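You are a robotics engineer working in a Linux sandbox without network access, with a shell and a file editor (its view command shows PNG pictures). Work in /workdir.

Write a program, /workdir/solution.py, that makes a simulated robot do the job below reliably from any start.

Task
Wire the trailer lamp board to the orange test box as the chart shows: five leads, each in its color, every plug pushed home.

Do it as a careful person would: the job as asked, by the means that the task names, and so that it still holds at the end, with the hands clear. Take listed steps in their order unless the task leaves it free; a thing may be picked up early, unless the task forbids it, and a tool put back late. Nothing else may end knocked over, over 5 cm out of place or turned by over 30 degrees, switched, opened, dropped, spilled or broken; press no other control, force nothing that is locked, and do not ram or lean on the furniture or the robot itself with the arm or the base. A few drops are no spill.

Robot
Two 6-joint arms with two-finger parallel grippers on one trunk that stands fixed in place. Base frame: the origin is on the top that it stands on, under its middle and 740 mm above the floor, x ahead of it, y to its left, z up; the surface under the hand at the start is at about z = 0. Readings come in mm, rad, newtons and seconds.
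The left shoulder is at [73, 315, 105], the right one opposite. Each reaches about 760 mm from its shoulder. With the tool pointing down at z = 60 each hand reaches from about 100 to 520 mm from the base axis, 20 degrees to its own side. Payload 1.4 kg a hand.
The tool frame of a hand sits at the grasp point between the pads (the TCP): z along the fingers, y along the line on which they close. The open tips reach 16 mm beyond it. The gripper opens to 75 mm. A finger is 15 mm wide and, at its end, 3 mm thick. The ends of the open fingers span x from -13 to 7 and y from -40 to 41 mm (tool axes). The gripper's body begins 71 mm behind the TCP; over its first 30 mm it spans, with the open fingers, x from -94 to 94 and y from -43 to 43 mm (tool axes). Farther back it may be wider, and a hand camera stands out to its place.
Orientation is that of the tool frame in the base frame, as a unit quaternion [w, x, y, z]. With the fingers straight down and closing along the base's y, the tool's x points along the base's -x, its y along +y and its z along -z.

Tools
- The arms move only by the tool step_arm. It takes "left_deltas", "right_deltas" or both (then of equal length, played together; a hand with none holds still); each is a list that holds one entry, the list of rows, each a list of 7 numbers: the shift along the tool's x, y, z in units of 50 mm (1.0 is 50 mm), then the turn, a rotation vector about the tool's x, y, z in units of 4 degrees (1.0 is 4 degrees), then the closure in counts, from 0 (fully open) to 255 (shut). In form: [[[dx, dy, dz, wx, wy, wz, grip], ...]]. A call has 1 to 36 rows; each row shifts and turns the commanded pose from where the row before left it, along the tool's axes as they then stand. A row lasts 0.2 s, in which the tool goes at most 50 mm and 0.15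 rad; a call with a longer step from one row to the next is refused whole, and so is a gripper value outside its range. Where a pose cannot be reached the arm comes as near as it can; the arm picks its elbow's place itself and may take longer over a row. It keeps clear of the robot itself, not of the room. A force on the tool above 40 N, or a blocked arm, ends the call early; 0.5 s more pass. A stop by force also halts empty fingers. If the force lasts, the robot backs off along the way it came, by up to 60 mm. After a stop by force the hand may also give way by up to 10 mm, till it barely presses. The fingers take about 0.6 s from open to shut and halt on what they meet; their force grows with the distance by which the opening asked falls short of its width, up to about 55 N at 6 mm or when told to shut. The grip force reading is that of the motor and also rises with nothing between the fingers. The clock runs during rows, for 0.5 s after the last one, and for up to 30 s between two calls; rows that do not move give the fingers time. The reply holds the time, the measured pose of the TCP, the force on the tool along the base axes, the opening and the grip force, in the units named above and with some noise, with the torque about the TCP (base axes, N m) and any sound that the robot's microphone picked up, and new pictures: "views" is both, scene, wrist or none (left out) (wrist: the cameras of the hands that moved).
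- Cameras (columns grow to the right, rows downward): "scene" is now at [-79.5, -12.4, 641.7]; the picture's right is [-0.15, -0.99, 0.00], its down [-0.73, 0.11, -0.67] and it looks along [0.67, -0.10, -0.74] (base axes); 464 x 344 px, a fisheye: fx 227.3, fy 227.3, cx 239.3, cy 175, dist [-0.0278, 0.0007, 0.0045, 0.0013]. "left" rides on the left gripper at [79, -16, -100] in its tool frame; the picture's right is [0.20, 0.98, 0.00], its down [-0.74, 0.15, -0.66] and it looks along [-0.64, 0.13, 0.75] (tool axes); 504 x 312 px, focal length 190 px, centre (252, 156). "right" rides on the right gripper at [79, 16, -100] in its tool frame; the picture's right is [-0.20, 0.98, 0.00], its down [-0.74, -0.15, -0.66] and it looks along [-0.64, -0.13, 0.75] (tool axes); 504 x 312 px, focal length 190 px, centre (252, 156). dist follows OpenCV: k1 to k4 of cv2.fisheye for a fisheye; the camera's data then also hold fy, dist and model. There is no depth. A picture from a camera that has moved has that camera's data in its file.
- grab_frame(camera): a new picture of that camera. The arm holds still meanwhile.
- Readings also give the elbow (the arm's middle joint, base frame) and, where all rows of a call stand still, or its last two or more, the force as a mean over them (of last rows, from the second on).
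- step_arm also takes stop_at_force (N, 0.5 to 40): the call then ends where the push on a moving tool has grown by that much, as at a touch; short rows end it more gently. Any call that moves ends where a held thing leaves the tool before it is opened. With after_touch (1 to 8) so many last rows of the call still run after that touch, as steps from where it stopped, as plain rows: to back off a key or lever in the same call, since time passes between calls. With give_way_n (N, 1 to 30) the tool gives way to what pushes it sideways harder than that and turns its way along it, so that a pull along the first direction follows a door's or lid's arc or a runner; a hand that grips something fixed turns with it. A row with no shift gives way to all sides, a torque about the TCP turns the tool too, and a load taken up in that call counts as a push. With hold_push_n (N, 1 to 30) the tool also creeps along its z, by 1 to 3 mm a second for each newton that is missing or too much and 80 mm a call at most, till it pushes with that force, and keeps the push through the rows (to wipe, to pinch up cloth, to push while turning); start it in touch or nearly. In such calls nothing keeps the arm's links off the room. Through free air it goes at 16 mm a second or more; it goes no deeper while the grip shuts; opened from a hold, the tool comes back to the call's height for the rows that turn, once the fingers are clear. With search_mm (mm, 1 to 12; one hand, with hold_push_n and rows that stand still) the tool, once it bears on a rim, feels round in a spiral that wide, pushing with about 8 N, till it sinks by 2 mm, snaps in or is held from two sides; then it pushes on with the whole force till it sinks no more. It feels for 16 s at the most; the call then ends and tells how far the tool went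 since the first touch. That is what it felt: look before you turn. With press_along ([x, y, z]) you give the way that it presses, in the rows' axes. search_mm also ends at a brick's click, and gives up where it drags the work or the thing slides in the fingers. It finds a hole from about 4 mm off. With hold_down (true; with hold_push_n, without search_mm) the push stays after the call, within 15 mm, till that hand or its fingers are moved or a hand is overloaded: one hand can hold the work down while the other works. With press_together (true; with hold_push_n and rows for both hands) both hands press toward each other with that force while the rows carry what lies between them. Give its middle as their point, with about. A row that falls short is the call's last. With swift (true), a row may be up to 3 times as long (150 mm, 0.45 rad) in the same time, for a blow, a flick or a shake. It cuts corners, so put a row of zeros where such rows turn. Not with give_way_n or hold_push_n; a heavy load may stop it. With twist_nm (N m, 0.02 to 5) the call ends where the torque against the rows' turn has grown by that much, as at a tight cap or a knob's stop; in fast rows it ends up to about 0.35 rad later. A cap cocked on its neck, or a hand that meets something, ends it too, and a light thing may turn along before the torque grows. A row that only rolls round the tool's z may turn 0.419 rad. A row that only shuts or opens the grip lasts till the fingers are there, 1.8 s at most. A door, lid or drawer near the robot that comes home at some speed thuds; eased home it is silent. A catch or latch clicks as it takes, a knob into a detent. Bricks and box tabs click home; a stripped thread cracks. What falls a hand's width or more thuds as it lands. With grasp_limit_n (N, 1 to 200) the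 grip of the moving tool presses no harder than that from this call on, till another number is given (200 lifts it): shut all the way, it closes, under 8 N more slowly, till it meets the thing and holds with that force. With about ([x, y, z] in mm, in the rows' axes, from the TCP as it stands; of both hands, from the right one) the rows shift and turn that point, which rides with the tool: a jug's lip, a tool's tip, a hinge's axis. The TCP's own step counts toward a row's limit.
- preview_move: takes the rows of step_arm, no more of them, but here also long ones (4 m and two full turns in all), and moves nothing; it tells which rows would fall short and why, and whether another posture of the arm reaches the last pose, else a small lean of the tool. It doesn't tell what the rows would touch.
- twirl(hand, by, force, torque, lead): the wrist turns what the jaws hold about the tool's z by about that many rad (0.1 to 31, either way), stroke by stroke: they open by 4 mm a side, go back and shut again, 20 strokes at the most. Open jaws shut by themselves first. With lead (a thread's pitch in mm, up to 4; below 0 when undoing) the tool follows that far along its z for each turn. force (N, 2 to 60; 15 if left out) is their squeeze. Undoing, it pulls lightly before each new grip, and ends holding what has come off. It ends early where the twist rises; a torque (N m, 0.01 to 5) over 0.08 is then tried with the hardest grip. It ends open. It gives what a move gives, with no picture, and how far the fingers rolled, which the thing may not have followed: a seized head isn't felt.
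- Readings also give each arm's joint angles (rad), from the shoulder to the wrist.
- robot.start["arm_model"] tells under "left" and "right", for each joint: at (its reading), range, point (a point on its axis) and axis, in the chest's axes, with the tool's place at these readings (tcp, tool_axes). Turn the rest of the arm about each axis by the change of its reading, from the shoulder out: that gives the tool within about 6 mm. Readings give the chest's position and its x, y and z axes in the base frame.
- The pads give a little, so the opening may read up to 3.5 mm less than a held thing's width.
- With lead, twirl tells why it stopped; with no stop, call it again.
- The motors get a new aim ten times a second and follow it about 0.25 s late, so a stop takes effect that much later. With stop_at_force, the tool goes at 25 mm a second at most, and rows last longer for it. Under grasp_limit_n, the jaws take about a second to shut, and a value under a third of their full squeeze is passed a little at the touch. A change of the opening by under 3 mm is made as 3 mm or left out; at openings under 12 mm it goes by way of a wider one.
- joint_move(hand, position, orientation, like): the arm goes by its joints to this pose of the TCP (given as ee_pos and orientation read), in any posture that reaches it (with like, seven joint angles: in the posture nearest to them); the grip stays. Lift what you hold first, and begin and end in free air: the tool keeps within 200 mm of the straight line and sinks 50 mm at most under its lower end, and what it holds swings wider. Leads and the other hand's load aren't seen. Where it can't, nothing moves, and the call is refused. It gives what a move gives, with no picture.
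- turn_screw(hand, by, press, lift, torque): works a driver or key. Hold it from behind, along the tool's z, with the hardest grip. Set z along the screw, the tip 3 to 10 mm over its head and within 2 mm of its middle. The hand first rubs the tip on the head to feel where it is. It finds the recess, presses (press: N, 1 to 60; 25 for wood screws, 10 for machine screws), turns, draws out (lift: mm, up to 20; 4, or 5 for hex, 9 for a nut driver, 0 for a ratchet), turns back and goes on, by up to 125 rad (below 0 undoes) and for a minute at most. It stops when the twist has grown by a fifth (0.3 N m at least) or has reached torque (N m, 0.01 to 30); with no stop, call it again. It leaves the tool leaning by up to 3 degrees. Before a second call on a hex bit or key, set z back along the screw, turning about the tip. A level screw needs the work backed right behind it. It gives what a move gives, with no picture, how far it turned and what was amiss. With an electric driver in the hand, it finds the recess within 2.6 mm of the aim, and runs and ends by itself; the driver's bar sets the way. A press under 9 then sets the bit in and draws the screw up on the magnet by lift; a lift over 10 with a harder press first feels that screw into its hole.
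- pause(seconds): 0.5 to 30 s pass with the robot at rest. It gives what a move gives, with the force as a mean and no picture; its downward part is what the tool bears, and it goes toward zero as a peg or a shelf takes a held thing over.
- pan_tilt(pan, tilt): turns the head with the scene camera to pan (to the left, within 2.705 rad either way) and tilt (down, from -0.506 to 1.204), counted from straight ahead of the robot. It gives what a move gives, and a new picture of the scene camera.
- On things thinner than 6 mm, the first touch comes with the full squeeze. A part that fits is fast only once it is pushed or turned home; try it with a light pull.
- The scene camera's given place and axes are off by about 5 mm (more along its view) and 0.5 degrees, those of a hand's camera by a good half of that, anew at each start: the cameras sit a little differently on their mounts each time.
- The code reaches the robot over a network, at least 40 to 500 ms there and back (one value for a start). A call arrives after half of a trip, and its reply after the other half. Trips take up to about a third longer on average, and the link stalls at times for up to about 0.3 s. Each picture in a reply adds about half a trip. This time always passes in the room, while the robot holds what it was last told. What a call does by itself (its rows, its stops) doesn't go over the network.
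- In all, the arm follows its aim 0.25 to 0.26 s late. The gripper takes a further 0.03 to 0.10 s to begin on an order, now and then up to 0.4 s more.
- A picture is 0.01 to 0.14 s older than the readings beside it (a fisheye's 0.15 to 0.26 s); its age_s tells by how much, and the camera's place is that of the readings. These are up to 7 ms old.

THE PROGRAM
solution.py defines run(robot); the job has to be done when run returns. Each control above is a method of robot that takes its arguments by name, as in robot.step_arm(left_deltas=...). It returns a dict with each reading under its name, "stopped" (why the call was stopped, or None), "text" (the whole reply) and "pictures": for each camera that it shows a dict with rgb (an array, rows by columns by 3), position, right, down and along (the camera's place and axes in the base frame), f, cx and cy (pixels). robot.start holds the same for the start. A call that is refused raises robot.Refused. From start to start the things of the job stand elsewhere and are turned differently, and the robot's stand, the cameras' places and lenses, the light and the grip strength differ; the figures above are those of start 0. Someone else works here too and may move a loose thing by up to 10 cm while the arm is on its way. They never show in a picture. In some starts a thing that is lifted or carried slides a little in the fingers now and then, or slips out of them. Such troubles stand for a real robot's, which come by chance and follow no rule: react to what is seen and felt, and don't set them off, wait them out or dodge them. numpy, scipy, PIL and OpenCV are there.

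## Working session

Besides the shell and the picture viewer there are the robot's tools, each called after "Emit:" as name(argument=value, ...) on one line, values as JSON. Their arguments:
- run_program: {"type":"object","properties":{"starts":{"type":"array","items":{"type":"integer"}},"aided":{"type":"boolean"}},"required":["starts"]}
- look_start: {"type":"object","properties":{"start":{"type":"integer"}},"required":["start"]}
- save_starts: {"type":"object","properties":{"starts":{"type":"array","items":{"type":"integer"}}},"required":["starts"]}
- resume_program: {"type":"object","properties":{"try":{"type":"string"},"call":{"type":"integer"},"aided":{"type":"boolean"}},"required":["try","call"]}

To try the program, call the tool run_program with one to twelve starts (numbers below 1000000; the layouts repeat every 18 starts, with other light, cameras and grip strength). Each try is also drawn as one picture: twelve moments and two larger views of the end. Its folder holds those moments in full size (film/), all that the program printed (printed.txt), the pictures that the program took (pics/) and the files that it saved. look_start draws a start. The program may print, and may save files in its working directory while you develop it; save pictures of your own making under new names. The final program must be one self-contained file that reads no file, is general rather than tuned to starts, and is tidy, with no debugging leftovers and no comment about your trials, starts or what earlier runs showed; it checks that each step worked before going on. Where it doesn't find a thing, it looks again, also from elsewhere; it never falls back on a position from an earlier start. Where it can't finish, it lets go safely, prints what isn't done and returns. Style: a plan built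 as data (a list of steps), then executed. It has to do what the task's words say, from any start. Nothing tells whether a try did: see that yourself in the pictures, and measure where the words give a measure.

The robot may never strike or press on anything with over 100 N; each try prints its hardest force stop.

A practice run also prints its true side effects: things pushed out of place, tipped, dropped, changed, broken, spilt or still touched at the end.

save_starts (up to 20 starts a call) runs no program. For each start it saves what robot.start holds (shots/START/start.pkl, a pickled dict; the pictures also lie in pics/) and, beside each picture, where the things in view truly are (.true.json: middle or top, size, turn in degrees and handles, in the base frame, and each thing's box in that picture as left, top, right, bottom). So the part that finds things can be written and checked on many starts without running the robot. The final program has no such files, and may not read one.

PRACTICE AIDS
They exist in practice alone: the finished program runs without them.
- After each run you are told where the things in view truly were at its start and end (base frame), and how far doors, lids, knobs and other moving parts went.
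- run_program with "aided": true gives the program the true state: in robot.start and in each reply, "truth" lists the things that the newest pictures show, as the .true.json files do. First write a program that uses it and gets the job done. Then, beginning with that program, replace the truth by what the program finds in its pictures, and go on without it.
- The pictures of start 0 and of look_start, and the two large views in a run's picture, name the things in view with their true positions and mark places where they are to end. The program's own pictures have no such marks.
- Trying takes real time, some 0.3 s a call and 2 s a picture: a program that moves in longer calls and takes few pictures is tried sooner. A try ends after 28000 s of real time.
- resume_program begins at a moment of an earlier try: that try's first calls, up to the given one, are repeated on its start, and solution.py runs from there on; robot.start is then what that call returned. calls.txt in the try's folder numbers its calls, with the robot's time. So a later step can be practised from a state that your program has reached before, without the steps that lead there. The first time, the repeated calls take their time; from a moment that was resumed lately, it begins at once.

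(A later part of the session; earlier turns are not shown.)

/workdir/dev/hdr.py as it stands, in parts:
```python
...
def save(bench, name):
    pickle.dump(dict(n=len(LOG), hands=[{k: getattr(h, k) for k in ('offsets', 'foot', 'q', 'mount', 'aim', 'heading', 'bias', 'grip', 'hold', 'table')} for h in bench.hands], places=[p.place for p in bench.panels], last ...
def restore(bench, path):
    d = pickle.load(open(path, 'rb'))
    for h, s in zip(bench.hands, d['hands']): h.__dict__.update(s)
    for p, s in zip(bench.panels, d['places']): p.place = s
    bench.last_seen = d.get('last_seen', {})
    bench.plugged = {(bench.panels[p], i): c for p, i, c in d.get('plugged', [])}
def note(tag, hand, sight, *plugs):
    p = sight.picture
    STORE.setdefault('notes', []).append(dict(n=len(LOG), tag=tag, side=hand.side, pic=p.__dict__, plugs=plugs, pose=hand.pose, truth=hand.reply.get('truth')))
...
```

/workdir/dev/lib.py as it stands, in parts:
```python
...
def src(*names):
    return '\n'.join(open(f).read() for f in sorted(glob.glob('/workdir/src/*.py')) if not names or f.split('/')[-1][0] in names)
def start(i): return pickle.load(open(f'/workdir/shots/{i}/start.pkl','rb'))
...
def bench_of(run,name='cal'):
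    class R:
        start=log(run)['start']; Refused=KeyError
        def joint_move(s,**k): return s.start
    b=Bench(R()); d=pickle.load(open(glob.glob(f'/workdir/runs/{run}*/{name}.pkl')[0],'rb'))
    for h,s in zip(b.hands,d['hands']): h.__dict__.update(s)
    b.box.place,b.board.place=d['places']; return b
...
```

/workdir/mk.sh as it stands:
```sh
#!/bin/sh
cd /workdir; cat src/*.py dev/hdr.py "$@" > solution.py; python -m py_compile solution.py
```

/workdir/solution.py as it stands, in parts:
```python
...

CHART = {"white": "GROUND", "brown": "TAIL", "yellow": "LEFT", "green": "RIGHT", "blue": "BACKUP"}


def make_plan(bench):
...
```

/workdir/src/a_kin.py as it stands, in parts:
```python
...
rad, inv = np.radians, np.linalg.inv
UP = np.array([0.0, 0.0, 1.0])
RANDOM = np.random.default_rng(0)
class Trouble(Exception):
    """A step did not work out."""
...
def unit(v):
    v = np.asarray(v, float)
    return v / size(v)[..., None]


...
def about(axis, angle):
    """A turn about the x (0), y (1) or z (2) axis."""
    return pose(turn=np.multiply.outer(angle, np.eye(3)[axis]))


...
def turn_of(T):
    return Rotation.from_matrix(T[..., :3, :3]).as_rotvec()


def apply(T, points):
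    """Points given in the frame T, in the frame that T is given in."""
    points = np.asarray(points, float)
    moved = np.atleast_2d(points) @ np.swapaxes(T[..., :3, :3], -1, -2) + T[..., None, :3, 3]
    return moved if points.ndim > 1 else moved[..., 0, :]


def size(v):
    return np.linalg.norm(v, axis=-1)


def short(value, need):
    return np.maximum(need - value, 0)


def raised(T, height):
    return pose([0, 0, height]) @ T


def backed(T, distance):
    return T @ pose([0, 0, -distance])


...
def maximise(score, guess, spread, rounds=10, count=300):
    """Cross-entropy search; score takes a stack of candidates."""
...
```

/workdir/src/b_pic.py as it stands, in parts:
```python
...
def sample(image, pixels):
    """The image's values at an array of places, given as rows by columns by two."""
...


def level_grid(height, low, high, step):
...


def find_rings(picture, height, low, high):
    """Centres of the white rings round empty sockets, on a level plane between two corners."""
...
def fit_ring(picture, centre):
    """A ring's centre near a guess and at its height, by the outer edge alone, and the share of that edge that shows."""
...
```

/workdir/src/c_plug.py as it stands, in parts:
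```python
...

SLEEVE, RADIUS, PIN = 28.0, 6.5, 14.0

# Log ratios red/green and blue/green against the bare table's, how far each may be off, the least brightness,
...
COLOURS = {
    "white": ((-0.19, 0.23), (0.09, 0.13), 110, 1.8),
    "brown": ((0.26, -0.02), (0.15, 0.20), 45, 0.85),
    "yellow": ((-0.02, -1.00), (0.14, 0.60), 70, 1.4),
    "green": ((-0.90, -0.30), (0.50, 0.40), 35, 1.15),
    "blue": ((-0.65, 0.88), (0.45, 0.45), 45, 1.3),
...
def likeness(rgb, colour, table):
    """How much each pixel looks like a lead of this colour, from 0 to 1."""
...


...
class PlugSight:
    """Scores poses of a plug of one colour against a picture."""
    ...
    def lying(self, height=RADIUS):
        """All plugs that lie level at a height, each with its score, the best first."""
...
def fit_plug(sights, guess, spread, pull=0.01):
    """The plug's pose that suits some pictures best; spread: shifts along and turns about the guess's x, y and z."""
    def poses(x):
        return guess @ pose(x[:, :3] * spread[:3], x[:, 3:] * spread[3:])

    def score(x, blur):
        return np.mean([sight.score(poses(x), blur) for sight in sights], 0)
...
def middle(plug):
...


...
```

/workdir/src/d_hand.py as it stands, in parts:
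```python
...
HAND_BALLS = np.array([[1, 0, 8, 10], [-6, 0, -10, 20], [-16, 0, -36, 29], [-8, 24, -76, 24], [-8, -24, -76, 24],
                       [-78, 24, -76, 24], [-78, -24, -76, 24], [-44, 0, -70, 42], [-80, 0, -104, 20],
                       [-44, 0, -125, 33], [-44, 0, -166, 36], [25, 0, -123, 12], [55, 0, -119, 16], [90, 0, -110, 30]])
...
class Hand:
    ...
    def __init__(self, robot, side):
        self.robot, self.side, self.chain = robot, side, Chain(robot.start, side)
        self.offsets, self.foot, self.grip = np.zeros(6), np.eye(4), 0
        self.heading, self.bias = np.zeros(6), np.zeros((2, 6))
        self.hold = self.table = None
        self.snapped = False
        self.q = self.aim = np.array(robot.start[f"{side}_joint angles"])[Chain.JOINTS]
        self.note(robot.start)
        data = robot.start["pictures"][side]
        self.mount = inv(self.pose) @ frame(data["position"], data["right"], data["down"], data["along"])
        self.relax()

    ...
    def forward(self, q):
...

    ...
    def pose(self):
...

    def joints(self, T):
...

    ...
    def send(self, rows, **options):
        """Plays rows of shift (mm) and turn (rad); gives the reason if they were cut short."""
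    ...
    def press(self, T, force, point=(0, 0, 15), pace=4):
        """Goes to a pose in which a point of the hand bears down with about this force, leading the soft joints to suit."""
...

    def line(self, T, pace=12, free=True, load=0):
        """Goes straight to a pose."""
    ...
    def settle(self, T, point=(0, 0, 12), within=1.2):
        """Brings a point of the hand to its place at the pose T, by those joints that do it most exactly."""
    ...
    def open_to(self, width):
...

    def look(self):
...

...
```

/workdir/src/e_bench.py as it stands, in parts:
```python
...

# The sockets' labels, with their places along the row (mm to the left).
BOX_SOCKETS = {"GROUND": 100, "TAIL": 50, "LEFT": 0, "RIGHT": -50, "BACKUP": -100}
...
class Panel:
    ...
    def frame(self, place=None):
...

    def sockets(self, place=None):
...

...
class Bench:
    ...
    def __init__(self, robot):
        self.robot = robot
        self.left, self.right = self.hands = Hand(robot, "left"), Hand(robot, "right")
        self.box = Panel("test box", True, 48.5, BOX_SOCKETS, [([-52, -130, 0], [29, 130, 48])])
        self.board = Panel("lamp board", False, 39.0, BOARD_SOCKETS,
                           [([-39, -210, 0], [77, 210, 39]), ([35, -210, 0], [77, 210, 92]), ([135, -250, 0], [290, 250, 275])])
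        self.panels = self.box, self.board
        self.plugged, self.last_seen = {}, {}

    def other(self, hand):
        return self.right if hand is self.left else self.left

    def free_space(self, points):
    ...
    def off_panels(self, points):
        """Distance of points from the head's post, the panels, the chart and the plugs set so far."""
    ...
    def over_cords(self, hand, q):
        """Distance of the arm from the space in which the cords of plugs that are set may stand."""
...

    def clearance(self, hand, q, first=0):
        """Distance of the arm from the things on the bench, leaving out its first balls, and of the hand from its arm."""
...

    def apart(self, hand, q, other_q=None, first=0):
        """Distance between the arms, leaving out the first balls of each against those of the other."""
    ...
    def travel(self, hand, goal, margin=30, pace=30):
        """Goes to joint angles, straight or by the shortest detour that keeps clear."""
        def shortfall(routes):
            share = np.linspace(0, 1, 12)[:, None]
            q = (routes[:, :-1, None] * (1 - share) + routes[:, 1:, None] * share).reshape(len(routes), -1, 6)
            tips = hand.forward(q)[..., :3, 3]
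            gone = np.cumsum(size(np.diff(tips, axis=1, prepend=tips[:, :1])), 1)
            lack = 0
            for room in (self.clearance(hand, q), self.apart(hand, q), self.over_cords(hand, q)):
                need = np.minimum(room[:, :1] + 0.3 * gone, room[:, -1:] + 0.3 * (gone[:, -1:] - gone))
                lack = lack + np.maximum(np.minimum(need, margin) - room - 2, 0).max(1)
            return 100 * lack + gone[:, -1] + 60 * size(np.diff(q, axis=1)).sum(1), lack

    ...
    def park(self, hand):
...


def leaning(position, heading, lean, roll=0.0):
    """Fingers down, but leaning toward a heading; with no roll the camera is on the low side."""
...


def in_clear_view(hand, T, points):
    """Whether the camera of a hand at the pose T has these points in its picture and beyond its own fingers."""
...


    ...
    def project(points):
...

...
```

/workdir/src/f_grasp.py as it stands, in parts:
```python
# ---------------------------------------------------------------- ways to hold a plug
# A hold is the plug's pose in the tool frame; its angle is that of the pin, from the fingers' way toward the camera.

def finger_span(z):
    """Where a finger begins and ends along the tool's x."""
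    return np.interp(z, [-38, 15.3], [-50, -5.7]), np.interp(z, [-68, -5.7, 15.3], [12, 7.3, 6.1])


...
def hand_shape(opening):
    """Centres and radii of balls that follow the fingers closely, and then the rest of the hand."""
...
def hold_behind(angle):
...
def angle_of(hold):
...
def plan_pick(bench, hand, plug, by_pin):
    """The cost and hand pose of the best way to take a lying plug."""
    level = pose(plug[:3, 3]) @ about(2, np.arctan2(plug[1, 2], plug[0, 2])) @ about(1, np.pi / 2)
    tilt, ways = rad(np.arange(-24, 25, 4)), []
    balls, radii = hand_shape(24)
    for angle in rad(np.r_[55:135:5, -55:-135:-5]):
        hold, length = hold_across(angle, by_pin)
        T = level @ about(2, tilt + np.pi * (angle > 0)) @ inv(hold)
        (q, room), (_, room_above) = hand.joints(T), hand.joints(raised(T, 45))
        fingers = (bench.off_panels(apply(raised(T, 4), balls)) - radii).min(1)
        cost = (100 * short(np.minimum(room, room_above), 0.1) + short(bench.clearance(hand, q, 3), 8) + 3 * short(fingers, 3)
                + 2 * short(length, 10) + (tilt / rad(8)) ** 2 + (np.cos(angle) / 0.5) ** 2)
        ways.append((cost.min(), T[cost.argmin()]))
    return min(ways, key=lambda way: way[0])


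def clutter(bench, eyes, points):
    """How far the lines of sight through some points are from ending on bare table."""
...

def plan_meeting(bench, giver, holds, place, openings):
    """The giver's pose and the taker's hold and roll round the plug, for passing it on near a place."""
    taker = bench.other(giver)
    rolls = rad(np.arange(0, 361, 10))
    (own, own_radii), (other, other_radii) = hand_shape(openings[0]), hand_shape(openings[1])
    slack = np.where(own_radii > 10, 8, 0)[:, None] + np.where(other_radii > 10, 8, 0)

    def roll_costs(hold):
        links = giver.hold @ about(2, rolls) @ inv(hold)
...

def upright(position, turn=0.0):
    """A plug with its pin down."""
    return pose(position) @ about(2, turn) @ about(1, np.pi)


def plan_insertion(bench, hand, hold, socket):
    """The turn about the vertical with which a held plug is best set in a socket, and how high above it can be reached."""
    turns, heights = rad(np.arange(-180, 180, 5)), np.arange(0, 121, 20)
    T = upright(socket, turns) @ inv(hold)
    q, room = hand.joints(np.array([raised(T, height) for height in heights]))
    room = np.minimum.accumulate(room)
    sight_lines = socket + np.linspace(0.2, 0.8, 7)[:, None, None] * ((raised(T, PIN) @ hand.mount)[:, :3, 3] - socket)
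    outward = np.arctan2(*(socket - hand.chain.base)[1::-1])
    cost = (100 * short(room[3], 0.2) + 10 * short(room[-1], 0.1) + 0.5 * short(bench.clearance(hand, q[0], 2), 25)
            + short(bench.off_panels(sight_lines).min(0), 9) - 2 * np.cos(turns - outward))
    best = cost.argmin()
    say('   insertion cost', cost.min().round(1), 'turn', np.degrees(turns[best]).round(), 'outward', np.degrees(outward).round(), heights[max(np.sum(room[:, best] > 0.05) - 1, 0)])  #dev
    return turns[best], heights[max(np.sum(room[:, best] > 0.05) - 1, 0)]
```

View /workdir/pics/a.png

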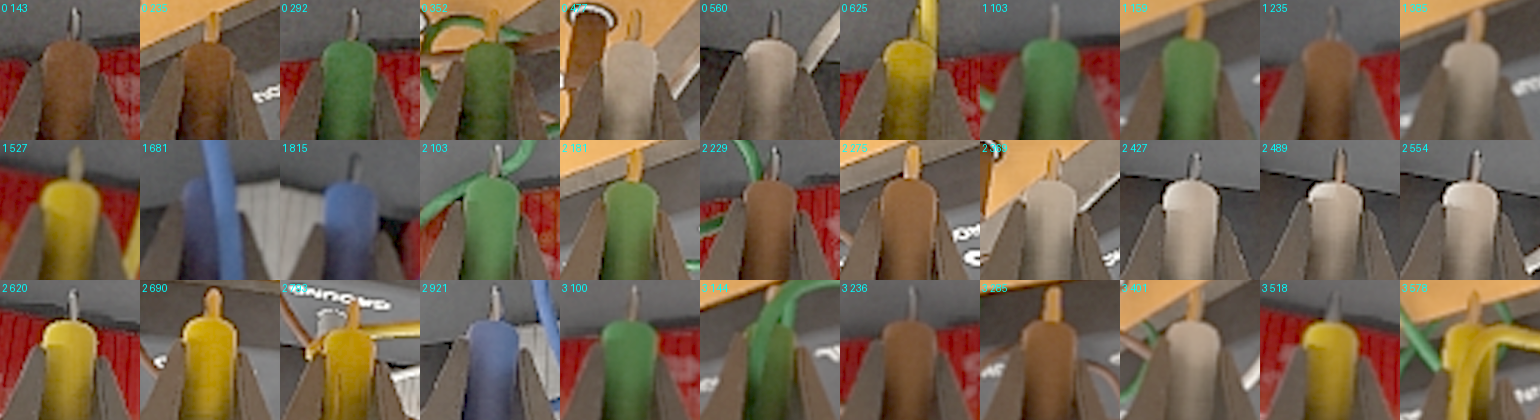

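```bash
cd /workdir && mkdir -p old && cp -r src old/src_023 && python - <<'E'
import re
def sub(f,a,b,n=1):
    s=open(f).read(); assert a in s,(f,a); open(f,'w').write(s.replace(a,b) if n==0 else s.replace(a,b,n))
sub('src/c_plug.py','SLEEVE, RADIUS, PIN = 28.0, 6.5, 14.0','SLEEVE, RADIUS, PIN = 28.0, 6.5, 14.0\nTAIL, CORD = np.array([0.0, 0.0, -38.0]), 330.0')
sub('src/d_hand.py','self.hold = self.table = None','self.hold = self.kind = self.table = None')
sub('src/e_bench.py','''        self.plugged, self.last_seen = {}, {}

    def other(self, hand):
        return self.right if hand is self.left else self.left
''','''        self.plugged, self.last_seen, self.colour = {}, {}, None

    def other(self, hand):
        return self.right if hand is self.left else self.left

    def own_sockets(self):
        """Panel and number of the sockets in which the lead at hand is set."""
        return [seat for seat, colour in self.plugged.items() if colour == self.colour]

    def slack(self, hand, T):
        """How much cord is to spare with a hand at some poses, where the lead's other end is held or set."""
        other = self.other(hand)
        anchors = [panel.sockets()[index] + 70 * UP for panel, index in self.own_sockets()]
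        anchors += [apply(other.pose @ other.hold, TAIL)] if other.kind else []
        if not (anchors and hand.kind):
            return np.full(T.shape[:-2], CORD)
        return CORD - size(apply(T @ hand.hold, TAIL) - anchors[0])
''')
sub('src/e_bench.py','''            tips = hand.forward(q)[..., :3, 3]
''','''            T = hand.forward(q)
            tips = T[..., :3, 3]
''')
sub('src/e_bench.py','self.apart(hand, q), self.over_cords(hand, q)):','self.apart(hand, q), self.over_cords(hand, q), self.slack(hand, T)):')
s=open('src/f_grasp.py').read()
a=s.index('def plan_meeting'); b=s.index('def upright')
s=s[:a]+'''def plan_meeting(bench, hold, place):
    """The right hand's pose and the left hand's roll round the plug, for passing it on near a place."""
    giver, taker = bench.right, bench.left
    rolls = rad(np.arange(0, 361, 10))
    (own, own_radii), (other, other_radii) = hand_shape(14), hand_shape(34)
    margin = np.where(own_radii > 10, 8, 0)[:, None] + np.where(other_radii > 10, 8, 0)
    links = giver.hold @ about(2, rolls) @ inv(hold)
    gaps = np.min([(size(own[:, None] - apply(backed(links, distance), other)[:, None]) - own_radii[:, None] - other_radii - margin).min((1, 2))
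                   for distance in (0, 15, 40)], 0)
    sleeve = apply(giver.hold, [0, 0, -18])
    rays = unit(sleeve - (backed(links, 14) @ taker.mount)[:, :3, 3])
    in_sight = (size(np.cross(own - sleeve, rays[:, None])) - own_radii).min(1)
    roll_costs = 2 * short(gaps, 7) + 0.15 * short(in_sight, 12)

    def poses(x):
        return leaning(x[:, :3], *x[:, 3:6].T)

    def worth(x):
        given = poses(x)
        plug = given @ giver.hold
        taken = plug @ about(2, x[:, 6]) @ inv(hold)
        (q, room), (taker_q, taker_room) = giver.joints(given), taker.joints(taken)
        room = np.min([room, taker_room, giver.joints(backed(given, 45))[1], taker.joints(backed(taken, 55))[1]], 0)
        cost = (100 * short(room, 0.2) + np.interp(x[:, 6] % (2 * np.pi), rolls, roll_costs)
                + (size((plug[:, :3, 3] - place) / [70, 70, 40])) ** 2 + 2 * taken[:, 2, 1] ** 2 + 20 * short(-given[:, 2, 2], 0.45)
                + clutter(bench, (taken @ taker.mount)[:, :3, 3], plug[:, :3, 3]) + 0.3 * size((q - giver.q)[:, 3:]) ** 2
                + 0.2 * short(bench.slack(giver, given), 90))
        best = np.argsort(cost)[:400]
        q, taker_q, total = q[best], taker_q[best], np.full(len(x), 1e4)
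        total[best] = (cost[best] + short(bench.apart(taker, taker_q, q, first=len(HAND_BALLS)), 25)
                       + 0.3 * sum(short(bench.clearance(hand, angles), 50) + short(bench.over_cords(hand, angles), 20)
                                   for hand, angles in ((giver, q), (taker, taker_q))))
        return -total

    outward = np.arctan2(*(place - giver.chain.base)[1::-1])
    x = np.r_[place, outward, 0, 0, 0] + RANDOM.uniform([-90, -60, -30, -2.2, 0, -3.2, 0], [60, 60, 30, 2.2, 1.4, 3.2, 6.3], (30000, 7))
    ways = [maximise(worth, guess, [25, 25, 15, 0.15, 0.15, 0.15, 0.15], rounds=6) for guess in x[np.argsort(-worth(x))[:4]]]
    best, score = max(ways, key=lambda way: way[1])
    given = poses(best[None])[0]; plug = given @ giver.hold; taken = plug @ about(2, best[6]) @ inv(hold)  #dev
    say('   meet', round(np.degrees(angle_of(giver.hold))), 'cost', np.round([-w[1] for w in ways], 1), plug[:3, 3].round(), 'roll', np.degrees(best[6]).round(), 'pin', plug[:3, 2], 'giver', given[:3, 2], 'taker', taken[:3, 2])  #dev
    return poses(best[None])[0], best[6]


def reaching(hand, points, least_lean=0):
    """Joint angles that bring a hand to some points, its fingers as near to straight down as can be, and their room."""
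    points = np.atleast_2d(points)
    outward = np.arctan2(*(points - hand.chain.base).T[1::-1])
    q, room = hand.joints(leaning(points[:, None], outward[:, None], rad(np.arange(least_lean, 100, 8))))
    chosen = np.arange(len(points)), np.minimum(room, 0.15).argmax(1)
    return q[chosen], room[chosen]


def bare(bench, points):
    """Distance of points on the table from the panels, the arms' feet and the other leads that lie about."""
    others = [place + [60, 0, 0] for colour, place in bench.last_seen.items()
              if colour != bench.colour and colour not in bench.plugged.values()]
    gaps = [size((points - hand.chain.base)[..., :2]) - 80 for hand in bench.hands] + [size(points - other) - 110 for other in others]
    return np.min(gaps + [bench.off_panels(points), points[..., 0] + 40], 0)


def plan_laying(bench, hand):
    """Where a hanging plug is let down for the right hand to take: that spot, and the joint angles high above it and low beside it."""
    x, y, heading = RANDOM.uniform([20, -350, -np.pi], [400, 150, np.pi], (6000, 3)).T
    spot, way = np.c_[x, y, 0 * x], about(2, heading)[:, :3, 0]
    (high, high_room), (low, low_room) = reaching(hand, spot + HOIST * UP), reaching(hand, spot + 250 * way + 80 * UP)
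    strip = bare(bench, spot[:, None] + np.linspace(-30, 250, 8)[:, None] * way[:, None])
    cost = (100 * short(np.minimum(high_room, low_room), 0.12) + 0.2 * short(strip, 60)[:, :4].max(1) + 0.1 * short(strip, 30).max(1)
            + ((size(spot - bench.right.chain.base) - 320) / 60) ** 2 + (size(spot - bench.box.frame()[:3, 3]) / 200) ** 2
            + 0.2 * short(bench.clearance(hand, low), 40) + 0.2 * short(bench.over_cords(hand, low), 20) + 2 * RANDOM.random(len(x)))
    if hand is bench.left:
        cost += 0.2 * short(bench.apart(hand, low, reaching(bench.right, spot + 50 * UP)[0]), 60)
    best = cost.argmin()
    say('   laying', cost.min().round(1), spot[best, :2].round(), np.degrees(heading[best]).round())  #dev
    return spot[best] + 30 * way[best], high[best], low[best]


def plan_waiting(bench, poses):
    """Joint angles at which the right hand holds its end of the lead while the left hand goes through some poses."""
    hand, tails = bench.right, apply(poses @ bench.left.hold, TAIL)
    x = RANDOM.uniform([-280, -280, 60, -0.5, 0, -2], [100, 100, 170, 0.5, 0.6, 2], (8000, 6))
    position = tails[-1] * [1, 1, 0] + x[:, :3]
    T = leaning(position, np.arctan2(*(position - hand.chain.base).T[1::-1]) + x[:, 3], x[:, 4], x[:, 5])
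    q, room = hand.joints(T)
    cords = tails - apply(T @ hand.hold, TAIL)[:, None]
    cost = (100 * short(room, 0.15) + 0.3 * short(CORD - size(cords).max(1), 90) + size(q - hand.q) ** 2
            + 4 * (unit(cords[:, -1]) * (T @ hand.hold)[:, :3, 2]).sum(1))
    best = np.argsort(cost)[:1500]
    q = q[best]
    cost = cost[best] + 0.3 * (short(bench.clearance(hand, q), 40) + short(bench.over_cords(hand, q), 20)
                               + sum(short(bench.apart(hand, q, other), 55) for other in bench.left.joints(poses)[0]))
    say('   waiting', cost.min().round(1), position[best[cost.argmin()]].round(), size(cords[best[cost.argmin()]]).round())  #dev
    return q[cost.argmin()]


'''+s[b:]
s=s.replace('''def finger_span(z):''','''HOIST = 520.0


def finger_span(z):''').replace("toward the camera.\n\nHOIST","toward the camera.\n\nHOIST")
s=s.replace("np.arange(0, 121, 20)","np.arange(0, 101, 20)")
open('src/f_grasp.py','w').write(s)
E
cat > src/g_work.py <<'E'


# ---------------------------------------------------------------- looking for plugs

def viewpoints(bench, hand, spots):
    """Joint angles from which a hand's camera looks down on the bench, and which of some spots it then sees well."""
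    x = RANDOM.uniform([130, -1.9, 100, -0.7, 0.0, -1.9], [620, 1.9, 210, 0.7, 1.0, 1.9], (6000, 6))
    position = hand.chain.base + np.c_[x[:, 0] * np.cos(x[:, 1]), x[:, 0] * np.sin(x[:, 1]), x[:, 2]]
    T = leaning(position, x[:, 1] + x[:, 3], x[:, 4], x[:, 5])
    q, room = hand.joints(T)
    q, T = q[room > 0.15], T[room > 0.15]
    good = (bench.clearance(hand, q) > 40) & (bench.apart(hand, q) > 40) & (bench.over_cords(hand, q) > 30)
    q, T = q[good], T[good]
    sight = (T @ hand.mount)[:, None, :3, 3] - spots
    return q, in_clear_view(hand, T, spots) & (size(sight) < 330) & (sight[..., 2] > 0.62 * size(sight))


def scan(bench, hands, spots, weights, most):
    """Yields pictures, each with its hand, that cover the likeliest spots first."""
    weights = weights.copy()
    for _ in range(most):
        hand = min(hands, key=lambda hand: size(spots[weights.argmax()] - hand.chain.base))
        if not bench.other(hand).kind:
            bench.park(bench.other(hand))
        q, sees = viewpoints(bench, hand, spots)
        best = np.argmax(sees @ weights / (1 + 0.15 * size(q - hand.q)))
        weights[weights.argmax()] *= 0.5
        weights[sees[best]] *= 0.1
        bench.travel(hand, q[best])
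        yield hand, hand.look()


def loose_plugs(bench, hand, picture, colour):
    """The plugs of a colour that lie on the table, each with its score."""
    sight = PlugSight(picture, colour, hand.table)
    found = [(score, plug) for score, plug in sight.lying()
             if bench.off_panels(middle(plug)) > 3 and size(middle(plug) - hand.chain.base) < 640]
    note('look', hand, sight, *[plug for _, plug in found])  #dev
    return found


def bench_spots(bench):
    spots = level_grid(RADIUS, (-10, -700), (600, 900), 35).reshape(-1, 3)
    reach = np.min([size(spots - hand.chain.base) for hand in bench.hands], 0)
    return spots[(reach > 110) & (reach < 590) & (bench.off_panels(spots) > 10)]


def survey_leads(bench):
    """Notes where each lead's plugs lie."""
    spots, best = bench_spots(bench), {}
    aside = np.abs(spots[:, 1] - bench.box.place[1])
    weights = np.exp(-((aside - 420) / 190) ** 4 - ((spots[:, 0] - 350) / 220) ** 4)
    for hand in bench.hands:
        own = (spots[:, 1] > bench.box.place[1]) == (hand is bench.left)
        for _, picture in scan(bench, [hand], spots[own], weights[own], 3):
            for colour in COLOURS:
                for score, plug in loose_plugs(bench, hand, picture, colour):
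                    if score > best.get(colour, 0):
                        best[colour], bench.last_seen[colour] = score, middle(plug)
    say('survey', {c: (float(round(best[c], 2)), bench.last_seen[c][:2].round().tolist()) for c in best})  #dev


def neighbours(hand, picture, plug):
    """How much of the table is taken up by cords and plugs: beside the sleeve and beside the pin, on the left and on the right."""
    level = pose(plug[:3, 3]) @ about(2, np.arctan2(plug[1, 2], plug[0, 2]))
    likes = np.max([likeness(picture.rgb, colour, hand.table) for colour in COLOURS], 0)
    return np.array([[sample(likes, picture.project(apply(level, [[a, side * b, 0] for a in along for b in across]))[None]).mean()
                      for side in (1, -1)]
                     for along, across in ((range(-26, -5, 2), range(11, 19, 2)), (range(3, 18, 2), range(6, 15, 2)))])


def find_plug(bench, grips, most):
    """A loose plug of the lead at hand, with the best of some grips (hand, kind, cost) for it and the hand's pose."""
    spots, ways = bench_spots(bench), []
    weights = 0.004 + np.exp(-(size(spots - bench.last_seen.get(bench.colour, spots.mean(0))) / 90) ** 2)
    for count, (viewer, picture) in enumerate(scan(bench, [hand for hand, _, _ in grips], spots, weights, most)):
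        for score, plug in loose_plugs(bench, viewer, picture, bench.colour):
            crowd = neighbours(viewer, picture, plug).max(1)
            for hand, kind, extra in grips:
                cost, T = plan_pick(bench, hand, plug, kind == "pin")
                cost += extra + 10 * crowd[int(kind == "pin")] + 40 * short(score, 0.42) + 3 * RANDOM.random()
                ways.append((cost, hand, kind, plug, T))
        if ways and min(way[0] for way in ways) < 14 + 4 * count:
            say('found', bench.colour, 'views', count + 1, 'costs', np.sort([way[0] for way in ways])[:4])  #dev
            return min(ways, key=lambda way: way[0])[1:]
    say('costs', np.sort([way[0] for way in ways])[:4])  #dev
    raise Trouble(f"no {bench.colour} plug is seen where it can be taken")


# ---------------------------------------------------------------- taking and passing plugs

def between_pads(hand, plug):
    """The hold that closing the fingers on a plug gives."""
    local = inv(hand.pose) @ plug
    return pose(local[:3, 3] * [1, 0, 1]) @ about(1, angle_of(local))


def measure_hold(hand, colour):
    """Updates how the plug sits between the pads; the camera tells little of its distance and angle."""
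    sight, guess = hand.sight(colour), hand.pose @ hand.hold
    plug, score = fit_plug([sight], guess, (3, 0.4, 3, 0.01, 0.02, 0))
    wide, wide_score = fit_plug([sight], guess, (8, 0.4, 8, 0.01, 0.03, 0))
    if wide_score > score + 0.08:
        plug, score = wide, wide_score
    ray = unit(plug[:3, 3] - sight.picture.camera[:3, 3])
    plug = pose(0.7 * ray * ((guess - plug)[:3, 3] @ ray)) @ plug
    note('hold', hand, sight, plug)  #dev
    say('   hold', hand.side, 'score', round(score, 2), 'off', (inv(guess) @ plug)[:3, 3], 'angle', np.degrees([angle_of(hand.hold), angle_of(inv(hand.pose) @ plug)]), hand.opening)  #dev
    if score > 0.22:
        hand.hold = inv(hand.pose) @ plug


def grips(hand, kind):
    return 0.8 < hand.opening < 4.5 if kind == "pin" else 9.5 < hand.opening < 13.8


def pick(bench, hand, kind, plug, T):
    """Takes a plug off the table, by its pin or its sleeve."""
    colour, by_pin = bench.colour, kind == "pin"
    say('pick', colour, hand.side, kind, plug[:3, 3], plug[:2, 2], 'angle', np.degrees(angle_of(inv(T) @ plug)).round(), 'tilt', np.degrees(T[2, 1]).round())  #dev
    bench.last_seen[colour] = middle(plug)
    if not bench.other(hand).kind:
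        bench.park(bench.other(hand))
    hand.open_to(30)
    bench.travel(hand, hand.joints(raised(T, 45))[0])
    link = inv(plug) @ T
    for height, least in ((14, 0.27), (4, 0)):
        sight = hand.sight(colour)
        seen, score = fit_plug([sight], plug, (0, 4, 4, 0.1, 0, 0), pull=0.002)
        note('pick', hand, sight, seen)  #dev
        say('   seen', round(score, 2), (inv(plug) @ seen)[:3, 3])  #dev
        if score < least:
            raise Trouble(f"the {colour} plug is no longer where it was seen")
        if score > 0.27:
            plug, picture = seen, sight.picture
        hand.line(raised(plug @ link, height))
    crowd = neighbours(hand, picture, plug)[0] > 0.45
    width = 18 if by_pin else 24
    aside = np.cross(UP, plug[:3, 2]) * (int(crowd[1]) - int(crowd[0])) * (width / 2 - (4 if by_pin else 5.5))
    say('   crowd', neighbours(hand, picture, plug).ravel() * 10, aside)  #dev
    hand.open_to(width)
    tips = [[x, side * (hand.opening / 2 + 3), 15.3] for x in (-5.7, 6.1) for side in (1, -1)]
    for _ in range(3):
        goal = pose(aside) @ plug @ link
        hand.settle(raised(goal, 12 if crowd.any() else 4))
        hand.press(raised(goal, -2), 1.5)
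        eye, rise = picture.camera[:3, 3], apply(hand.pose, tips)[:, 2].min() + 0.8 + RADIUS - plug[2, 3]
        plug = pose((plug[:3, 3] - eye) * np.clip(rise, -4, 4) / (plug[2, 3] - eye[2])) @ plug
        miss = (inv(pose(aside) @ plug) @ hand.pose @ inv(link))[:3, 3]
        say('   down', 'rise', rise.round(1), 'miss', miss)  #dev
        if abs(miss[2]) < (1.7 if by_pin else 4) and abs(miss[1]) < 4:
            break
        hand.line(raised(hand.pose, 5), free=False)
    else:
        hand.press(raised(pose(aside) @ plug @ link, -2), 1.5)
    hold = between_pads(hand, plug)
    hand.open_to(0)
    say('   closed', hand.opening)  #dev
    if not grips(hand, kind):
        raise Trouble(f"the {hand.side} hand missed the {colour} plug")
    hand.hold, hand.kind = hold, kind
    hand.line(raised(plug @ link, 45))


def hoist(bench, hand):
    """Lifts the held end till the lead hangs free."""
    outward = (hand.pose[:3, 3] - hand.chain.base) * [1, 1, 0]
    bench.travel(hand, reaching(hand, hand.chain.base + unit(outward) * np.clip(size(outward), 300, 450) + HOIST * UP)[0][0], pace=22)
    peek(bench, 'hoisted', hand)  #dev


def lay_out(bench, hand):
    """Lets the lead's free end down on bare table within the right hand's reach."""
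    if not bench.other(hand).kind:
        bench.park(bench.other(hand))
    hoist(bench, hand)
    spot, high, low = plan_laying(bench, hand)
    bench.travel(hand, high, pace=20)
    bench.robot.pause(seconds=2)
    peek(bench, 'high', hand)  #dev
    bench.travel(hand, low, pace=18)
    peek(bench, 'low', hand)  #dev
    bench.last_seen[bench.colour] = spot


def release(bench, hand):
    hand.hold = hand.kind = None
    hand.open_to(30)
    with suppress(Trouble):
        hand.line(backed(hand.pose, 45), pace=20)
    bench.park(hand)


def put_down(bench, hand):
    """Lays the held plug on the nearest bare table and lets go."""
    spots = bench_spots(bench)
    q, room = reaching(hand, spots + 35 * UP)
    cost = (1000 * short(room, 0.12) + size(spots - hand.pose[:3, 3]) + 3 * short(bare(bench, spots), 50)
            + 5 * short(bench.clearance(hand, q, 3), 30) + 5 * short(bench.apart(hand, q), 40) + 5 * short(bench.slack(hand, hand.forward(q)), 50))
    with suppress(Trouble):
        bench.travel(hand, q[cost.argmin()], pace=22)
    bench.last_seen[bench.colour] = hand.pose[:3, 3] * [1, 1, 0]
    release(bench, hand)


def take_lead(bench):
    """Takes either end of the lead off the table."""
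    hand, *way = find_plug(bench, [(bench.right, "pin", 0), (bench.left, "sleeve", 4), (bench.right, "sleeve", 8)], 12)
    pick(bench, hand, *way)
    if hand.kind == "pin":
        hoist(bench, hand)


def take_loose_end(bench):
    pick(bench, *find_plug(bench, [(bench.right, "pin", 0)], 3))


def take_other_end(bench):
    lay_out(bench, bench.left)
    take_loose_end(bench)


def move_lead(bench):
    lay_out(bench, bench.right)
    drop_right(bench)


def drop_left(bench):
    put_down(bench, bench.left)


def drop_right(bench):
    put_down(bench, bench.right)


def hand_over(bench):
    """Passes the plug from the right hand, which has it by the pin, to the left, which takes the sleeve from the back."""
    giver, taker, colour, hold = bench.right, bench.left, bench.colour, hold_behind(rad(25))
    anchors = [panel.sockets()[index, 1] for panel, index in bench.own_sockets()]
    given, roll = plan_meeting(bench, hold, np.array([bench.box.place[0] - 70, max(anchors + [bench.box.place[1]]) - 160, 180]))
    link = about(2, roll) @ inv(hold)
    bench.park(taker)
    bench.travel(giver, giver.joints(given)[0], pace=22)
    taker.open_to(34)
    for _ in range(3):
        sights = []
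        bench.travel(taker, taker.joints(backed(giver.pose @ giver.hold @ link, 50))[0])
        for distance in (12, 0):
            sights.append(taker.sight(colour))
            giver.note(taker.reply)
            expected = giver.pose @ giver.hold
            plug, score = fit_plug(sights, expected, (3, 3, 3, 0.05, 0.05, 0))
            wide, wide_score = fit_plug(sights, expected, (7, 7, 7, 0.15, 0.15, 0))
            if wide_score > score + 0.1:
                plug, score = wide, wide_score
            note('take', taker, sights[-1], plug)  #dev
            say('   seen', round(score, 2), (inv(expected) @ plug)[:3, 3], np.degrees(turn_of(inv(expected) @ plug)))  #dev
            if not grips(giver, "pin"):
                raise Trouble(f"the {colour} plug slipped out of the right hand")
            plug = plug if score > 0.25 else expected
            taker.line(backed(plug @ link, distance))
        taker.settle(plug @ link)
        taken = between_pads(taker, plug)
        taker.open_to(0)
        say('   closed', taker.opening)  #dev
        if grips(taker, "back"):
            break
        taker.open_to(34)
        taker.line(backed(taker.pose, 50))
    else:
        raise Trouble(f"the left hand can't take the {colour} plug over")
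    giver.open_to(14)
    giver.hold, giver.kind, taker.hold, taker.kind = None, None, taken, "back"
    giver.line(backed(giver.pose, 45))
    measure_hold(taker, colour)
    bench.park(giver)


# ---------------------------------------------------------------- setting plugs

class Seat:
    """The left hand's work at one socket. Places are those of the pin's tip as the arm reads them."""

    def __init__(self, bench, panel, index):
        self.hand, self.socket = bench.left, panel.sockets()[index]
        self.turn, self.top = plan_insertion(bench, self.hand, self.hand.hold, self.socket)
        self.tip = apply(self.hand.hold, [0, 0, PIN])
        self.axes = about(2, self.turn)[:3, :2].T

    def over(self, height, aside=(0, 0), tilt=(0, 0)):
        mouth = pose(self.socket + aside @ self.axes, tilt @ self.axes)
        return mouth @ upright((PIN + height) * UP, self.turn) @ inv(self.hand.hold)

    @property
    def place(self):
        return apply(self.hand.pose, self.tip)

    def aim(self):
        """Comes down over the socket as the camera shows it."""
        for height, reach in ((30, 22), (8, 0), (3, 0)):
            picture = self.hand.look()
            rings = find_rings(picture, self.socket[2], self.socket - reach - 12, self.socket + reach + 12)
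            near = [ring for ring in rings if size(ring - self.socket) < reach]
            centre, share = fit_ring(picture, near[0] if near else self.socket)
            note('hover', self.hand, PlugSight(picture, 'blue', self.hand.table), self.hand.pose @ self.hand.hold)  #dev
            say('   socket', (centre - self.socket)[:2], round(share, 2), len(near))  #dev
            if share > 0.5:
                self.socket = centre
            self.hand.line(self.over(height))

    def touch(self, aside):
        """Sets the tip down; gives how deep it sank and, if the ring shows, the way from the tip to its centre."""
        self.hand.settle(self.over(2, aside), self.tip)
        self.hand.press(self.over(-3, aside), 4, self.tip)
        picture = self.hand.look()
        centre, share = fit_ring(picture, self.place - aside @ self.axes)
        depth, miss = self.socket[2] - self.place[2], centre - self.place
        note('touch', self.hand, PlugSight(picture, 'blue', self.hand.table), self.hand.pose @ self.hand.hold)  #dev
        say('   sunk', round(depth, 1), 'aside', np.array(aside), 'miss', self.axes @ miss, round(share, 2), np.array(self.hand.reply['left_ft_force']))  #dev
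        return depth, miss + aside @ self.axes if share > 0.5 else np.zeros(3)

    def enter(self):
        """Feels the panel's level beside the hole, then tries the hole till the pin sinks in."""
        for _ in range(3):
            depth, miss = self.touch(np.array([0, 5.0]))
            self.socket = self.socket + miss + (2.5 - depth) * UP
            self.hand.line(self.over(3, (0, 5)), free=False)
            if abs(depth - 2.5) < 3:
                break
        for attempt in range(16):
            depth, miss = self.touch(RANDOM.normal(0, [2, 0.7]) * np.clip(attempt / 5 - 0.6, 0, 1.3))
            if depth > 4.7:
                self.socket = np.r_[self.place[:2], self.socket[2]]
                return True
            self.socket = self.socket + 0.7 * np.clip(miss, -4, 4)
            self.hand.line(self.over(3), free=False)
        return False

    def push_home(self):
        """Pushes till the plug snaps in, rocking it if it binds."""
        rocks = [rad(lean) * np.array([np.cos(way), np.sin(way)]) for lean in (3, 6) for way in rad([90, 270, 0, 180])]
        self.hand.snapped = False
        for force, tilt in [(8, (0, 0)), (14, (0, 0))] + [(14, tilt) for tilt in rocks]:
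            self.hand.press(self.over(-PIN, tilt=tilt), force, self.tip)
            say('   pushed', force, np.degrees(tilt), self.hand.snapped, self.place - self.socket, np.array(self.hand.reply['left_ft_force']))  #dev
            if self.hand.snapped:
                break
        self.hand.press(self.over(-PIN), 0, self.tip)
        say('   eased', self.place - self.socket)  #dev
        return self.hand.snapped


def insert(bench):
    """Sets the plug that the left hand holds in the next of its sockets, pushes it home and lets go."""
    hand, colour = bench.left, bench.colour
    panel, index = next(seat for seat in bench.seats(colour) if seat not in bench.plugged)
    seat = Seat(bench, panel, index)
    if bench.right.kind:
        bench.travel(bench.right, plan_waiting(bench, np.array([hand.pose, seat.over(seat.top - PIN), seat.over(0)])), pace=22)
    bench.travel(hand, hand.joints(seat.over(seat.top - PIN))[0], pace=22)
    peek(bench, 'top', hand)  #dev
    seat.aim()
    if not (seat.enter() and seat.push_home()):
        hand.line(seat.over(seat.top - PIN), free=False)
        raise Trouble(f"the {colour} plug doesn't go home in the {panel.name}")
    leave = seat.over(seat.top - PIN)
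    hand.open_to(28)
    hand.hold = hand.kind = None
    bench.plugged[panel, index] = colour
    hand.line(backed(hand.pose, 30))
    note('after', hand, hand.sight(colour), upright(seat.socket))  #dev
    say('   truth', [(t['centre'], t['tilt']) for t in hand.reply.get('truth') or [] if t['name'] == colour + ' bullet plug'])  #dev
    hand.line(leave, pace=20)


def unplug(bench):
    """Draws the end that is set out again, to get at the other by lifting the lead."""
    hand, colour, (panel, index) = bench.left, bench.colour, bench.own_sockets()[0]
    bench.park(bench.right)
    hand.hold = hold_behind(rad(25))
    seat = Seat(bench, panel, index)
    hand.open_to(28)
    bench.travel(hand, hand.joints(seat.over(seat.top - PIN))[0])
    hand.line(backed(seat.over(-PIN), 30))
    sight = hand.sight(colour)
    plug, score = fit_plug([sight], upright(seat.socket, seat.turn), (4, 4, 0, 0, 0, 0))
    note('unplug', hand, sight, plug)  #dev
    say('   seen', round(score, 2), plug[:3, 3] - seat.socket)  #dev
    if score > 0.25:
        seat.socket = plug[:3, 3]
    hand.line(seat.over(-PIN))
    hand.settle(seat.over(-PIN))
    hand.open_to(0)
    if not grips(hand, "back"):
        raise Trouble(f"the left hand missed the {colour} plug")
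    for force in (6, 12, 18, 24):
        hand.press(seat.over(-PIN + 4), -force, seat.tip)
        say('   pulled', force, seat.place - seat.socket, np.array(hand.reply['left_ft_force'])); peek(bench, 'pulled', hand)  #dev
        if seat.place[2] > seat.socket[2]:
            break
    else:
        hand.press(seat.over(-PIN), 0, seat.tip)
        raise Trouble(f"the {colour} plug doesn't come out")
    del bench.plugged[panel, index]
    hand.kind = "back"
    hand.line(seat.over(seat.top - PIN), free=False)
E
cat > src/h_run.py <<'E'


# ---------------------------------------------------------------- the job

# The way of one lead. A step is due when the state is as given: how the left hand and the right hand hold the lead,
# and how many of its ends are set. Further steps for the same state are taken only if the ones before failed.
ROUTE = [
    ((None, None, 0), take_lead),
    ((None, "sleeve", 0), move_lead),
    (("sleeve", None, 0), take_other_end), (("sleeve", None, 0), take_other_end), (("sleeve", None, 0), drop_left),
    (("sleeve", "pin", 0), drop_left),
    ((None, "pin", 0), hand_over), ((None, "pin", 0), hand_over), ((None, "pin", 0), drop_right),
    (("back", None, 0), take_other_end), (("back", None, 0), take_other_end), (("back", None, 0), take_other_end),
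    (("back", None, 0), drop_left),
    (("back", "pin", 0), insert), (("back", "pin", 0), insert), (("back", "pin", 0), drop_left),
    ((None, "pin", 1), hand_over), ((None, "pin", 1), hand_over), ((None, "pin", 1), drop_right),
    (("back", None, 1), insert), (("back", None, 1), insert), (("back", None, 1), drop_left),
    ((None, None, 1), take_loose_end), ((None, None, 1), unplug),
]
ROUNDS = 5


def make_plan(bench):
    """Steps of (colour, state, action): the leads on the right first, and near leads before those beyond them."""
    places = {colour: bench.last_seen.get(colour, np.array([900, 900, 0])) for colour in CHART}
    order = sorted(CHART, key=lambda colour: (places[colour][1] > bench.box.place[1], places[colour][0]))
    return [(colour, state, action) for colour in order for state, action in ROUTE * ROUNDS]


def take_stock(bench):
    """After a trouble: hands that hold nothing open and withdraw."""
    for hand in bench.hands:
        hand.send(np.zeros((1, 6)))
        if hand.kind and not grips(hand, hand.kind):
            bench.last_seen[bench.colour] = hand.pose[:3, 3] * [1, 1, 0]
            hand.kind = None
    for hand in bench.hands:
        if not hand.kind:
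            with suppress(Trouble):
                release(bench, hand)


def execute(bench, steps):
    for colour, state, action in steps:
        if colour != bench.colour:
            for hand in bench.hands:
                if hand.kind:
                    put_down(bench, hand)
            bench.colour = colour
        if state == (bench.left.kind, bench.right.kind, len(bench.own_sockets())):
            say('STEP', colour, state, action.__name__, round(bench.left.reply['time_s'])); save(bench, f's{len(LOG)}')  #dev
            try:
                action(bench)
            except Trouble as trouble:
                print(f"{colour} lead: {trouble}")
                say('TROUBLE', trouble)  #dev
                take_stock(bench)
E
python - <<'E'
def sub(f,a,b,n=1):
    s=open(f).read(); assert a in s,(f,a); open(f,'w').write(s.replace(a,b,n))
sub('src/e_bench.py','''# The sockets' labels''','''CHART = {"white": "GROUND", "brown": "TAIL", "yellow": "LEFT", "green": "RIGHT", "blue": "BACKUP"}

# The sockets' labels''')
sub('src/e_bench.py','''    def own_sockets(self):''','''    def seats(self, colour):
        return [(panel, panel.labels.index(CHART[colour])) for panel in self.panels]

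    def own_sockets(self):''')
sub('src/f_grasp.py','''    def poses(x):
        return leaning(x[:, :3], *x[:, 3:6].T)

    def worth(x):''','''    def poses(x):
        return leaning(x[:, :3], *x[:, 3:6].T)

    def worth(x):''')
sub('src/f_grasp.py','''+ 2 * short(length, 10)''','''+ 0.5 * short(bench.apart(hand, q), 25 if bench.other(hand).kind else -1e3) + 2 * short(length, 10)''')
sub('dev/hdr.py',"'grip', 'hold', 'table')","'grip', 'hold', 'kind', 'table')")
sub('dev/hdr.py',"last_seen=bench.last_seen,","last_seen=bench.last_seen, colour=bench.colour,")
sub('dev/hdr.py',"    bench.last_seen = d.get('last_seen', {})\n","    bench.last_seen = d.get('last_seen', {}); bench.colour = d.get('colour')\n")
open('dev/hdr.py','a').write('''def peek(bench, tag, hand):
    if not bench.robot.start.get('truth'): return
    r = bench.robot.grab_frame(camera='scene'); STORE.setdefault('peeks', []).append((len(LOG), tag, r['pictures']['scene']['rgb']))
    say('   peek', tag, hand.pose[:3, 3].round(), 'lean', np.degrees(np.arccos(-hand.pose[2, 2])).round(), [(list(map(int, t['centre'])), t['tilt']) for t in r.get('truth') or [] if t['name'] == bench.colour + ' bullet plug' or tag == 'pulled' and 'box' in t['name']])
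''')
E
cat > dev/t1.py <<'E'
exec(open('/workdir/dev/lib.py').read()); exec(src()); import time
def say(*a): print(*a)
LOG=[]
for run in ['023_start0','023_start2']:
    b=bench_of(run); b.colour='white'; print(b.box.place)
    for h in b.hands:
        side=np.sign(h.chain.base[1]); h.q=h.joints(leaning(h.chain.base + [170, side * 150, 190], side * rad(42), rad(25)))[0]
    b.left.hold=hold_behind(rad(25)); b.left.kind='back'
    for k in range(3):
        t=time.time(); spot,high,low=plan_laying(b,b.left); print(time.time()-t,[np.degrees(np.arccos(-b.left.forward(q)[2,2])) for q in (high,low)], b.left.forward(low)[:3,3])
    b.left.q=low; w=unit((b.left.forward(low)[:3,3]-spot)*[1,1,0])
    plug=pose(spot+[0,0,6.5])@about(2,np.arctan2(-w[1],-w[0]))@about(1,np.pi/2)
    c,T=plan_pick(b,b.right,plug,True); print('pick',c,np.degrees(angle_of(inv(T)@plug)))
    b.right.hold=inv(T)@plug; b.right.kind='pin'; b.right.q=b.right.joints(raised(T,45))[0]; q0=b.right.q
    for i in (0,2,4):
        b.right.q=q0; b.plugged={}; b.left.kind='back'
        s=Seat(b,b.box,i); t=time.time(); b.right.q=plan_waiting(b,np.array([b.left.pose,s.over(s.top-PIN),s.over(0)])); t1=time.time()
        b.plugged={(b.box,i):'white'}; b.left.kind=None
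        plan_meeting(b,hold_behind(rad(25)),np.array([b.box.place[0]-70,max(b.box.sockets()[i,1],b.box.place[1])-160,180])); print(t1-t,time.time()-t1)
E
python dev/t1.py | cut -c1-200
```

```text
[232.14  42.68  -0.  ]
   laying 9.6 [  44. -105.] -20.0
0.9925081729888916 [np.float64(88.00021508463453), np.float64(24.00024344505477)] [ 279.19 -190.42   79.95]
   laying 9.6 [51. 43.] 39.0
0.7311844825744629 [np.float64(80.00017721977335), np.float64(0.0012631320691459168)] [246.88 198.68  80.  ]
   laying 8.7 [68. 26.] 47.0
0.9171431064605713 [np.float64(80.0001842520528), np.float64(0.0012645638610880596)] [238.67 208.41  80.01]
pick 0.9938138796056893 115.0
   insertion cost -1.9 turn -60.0 outward -42.0 100
   waiting -3.8 [100. -23.  94.] [217. 188. 158.]
   meet 115 cost [1.1 1.3 0.9 3.4] [134. -24. 177.] roll 210.0 pin [-0.59 -0.72 -0.36] giver [ 0.24  0.72 -0.65] taker [-0.35 -0.62 -0.7 ]
0.2293078899383545 1.2622053623199463
   insertion cost -2.0 turn -55.0 outward -56.0 100
   waiting -2.5 [ 68. -25.  95.] [237. 166. 137.]
   meet 115 cost [1.6 1.5 1.6 1.3] [181. -86. 194.] roll 210.0 pin [-0.68 -0.71 -0.17] giver [ 0.21  0.58 -0.79] taker [-0.47 -0.69 -0.55]
0.20040583610534668 1.2656235694885254
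   insertion cost -2.0 turn -65.0 outward -64.0 100
   waiting 1.3 [ 77. -28.  71.] [238. 199. 163.]
   meet 115 cost [1.7 1.4 1.7 1.5] [187. -80. 190.] roll 210.0 pin [-0.62 -0.77 -0.15] giver [ 0.05  0.65 -0.76] taker [-0.46 -0.7  -0.54]
0.22107911109924316 1.2978706359863281
[273.9  142.07   0.  ]
   laying 2.2 [ 290. -102.] 143.0
0.8655383586883545 [np.float64(96.00000772281292), np.float64(3.0473859376997344e-05)] [90.79 48.62 80.02]
   laying 2.3 [ 308. -112.] 141.0
0.7128922939300537 [np.float64(96.00000783226102), np.float64(3.0747706945832334e-05)] [112.93  44.37  80.02]
   laying 2.8 [ 247. -104.] 138.0
0.8747420310974121 [np.float64(88.00000839158024), np.float64(3.01129245035748e-05)] [62.04 64.6  80.03]
pick 1.4997597826618576e-32 -89.99999999999999
   insertion cost -1.8 turn -40.0 outward -15.0 100
   waiting -3.1 [309. -15. 155.] [235. 217. 220.]
   meet -90 cost [0.4 0.5 0.5 0.6] [187.  67. 176.] roll 131.0 pin [ 0.76 -0.39 -0.52] giver [-0.21  0.61 -0.77] taker [ 0.44 -0.4  -0.8 ]
0.22012877464294434 1.2479729652404785
   insertion cost -2.0 turn -35.0 outward -36.0 100
   waiting -3.3 [309. -49. 146.] [236. 157. 154.]
   meet -90 cost [0.4 0.5 0.4 0.5] [212. -16. 178.] roll 124.0 pin [ 0.82 -0.23 -0.52] giver [-0.15  0.79 -0.59] taker [ 0.52 -0.22 -0.83]
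0.20380592346191406 1.253695011138916
   insertion cost -2.0 turn -50.0 outward -50.0 100
   waiting -3.0 [ 252. -153.  101.] [238. 182. 155.]
   meet -90 cost [0.5 0.5 0.4 0.4] [208. -12. 180.] roll 131.0 pin [ 0.85 -0.34 -0.39] giver [-0.14  0.58 -0.8 ] taker [ 0.57 -0.38 -0.72]
0.21744632720947266 1.2514381408691406
```

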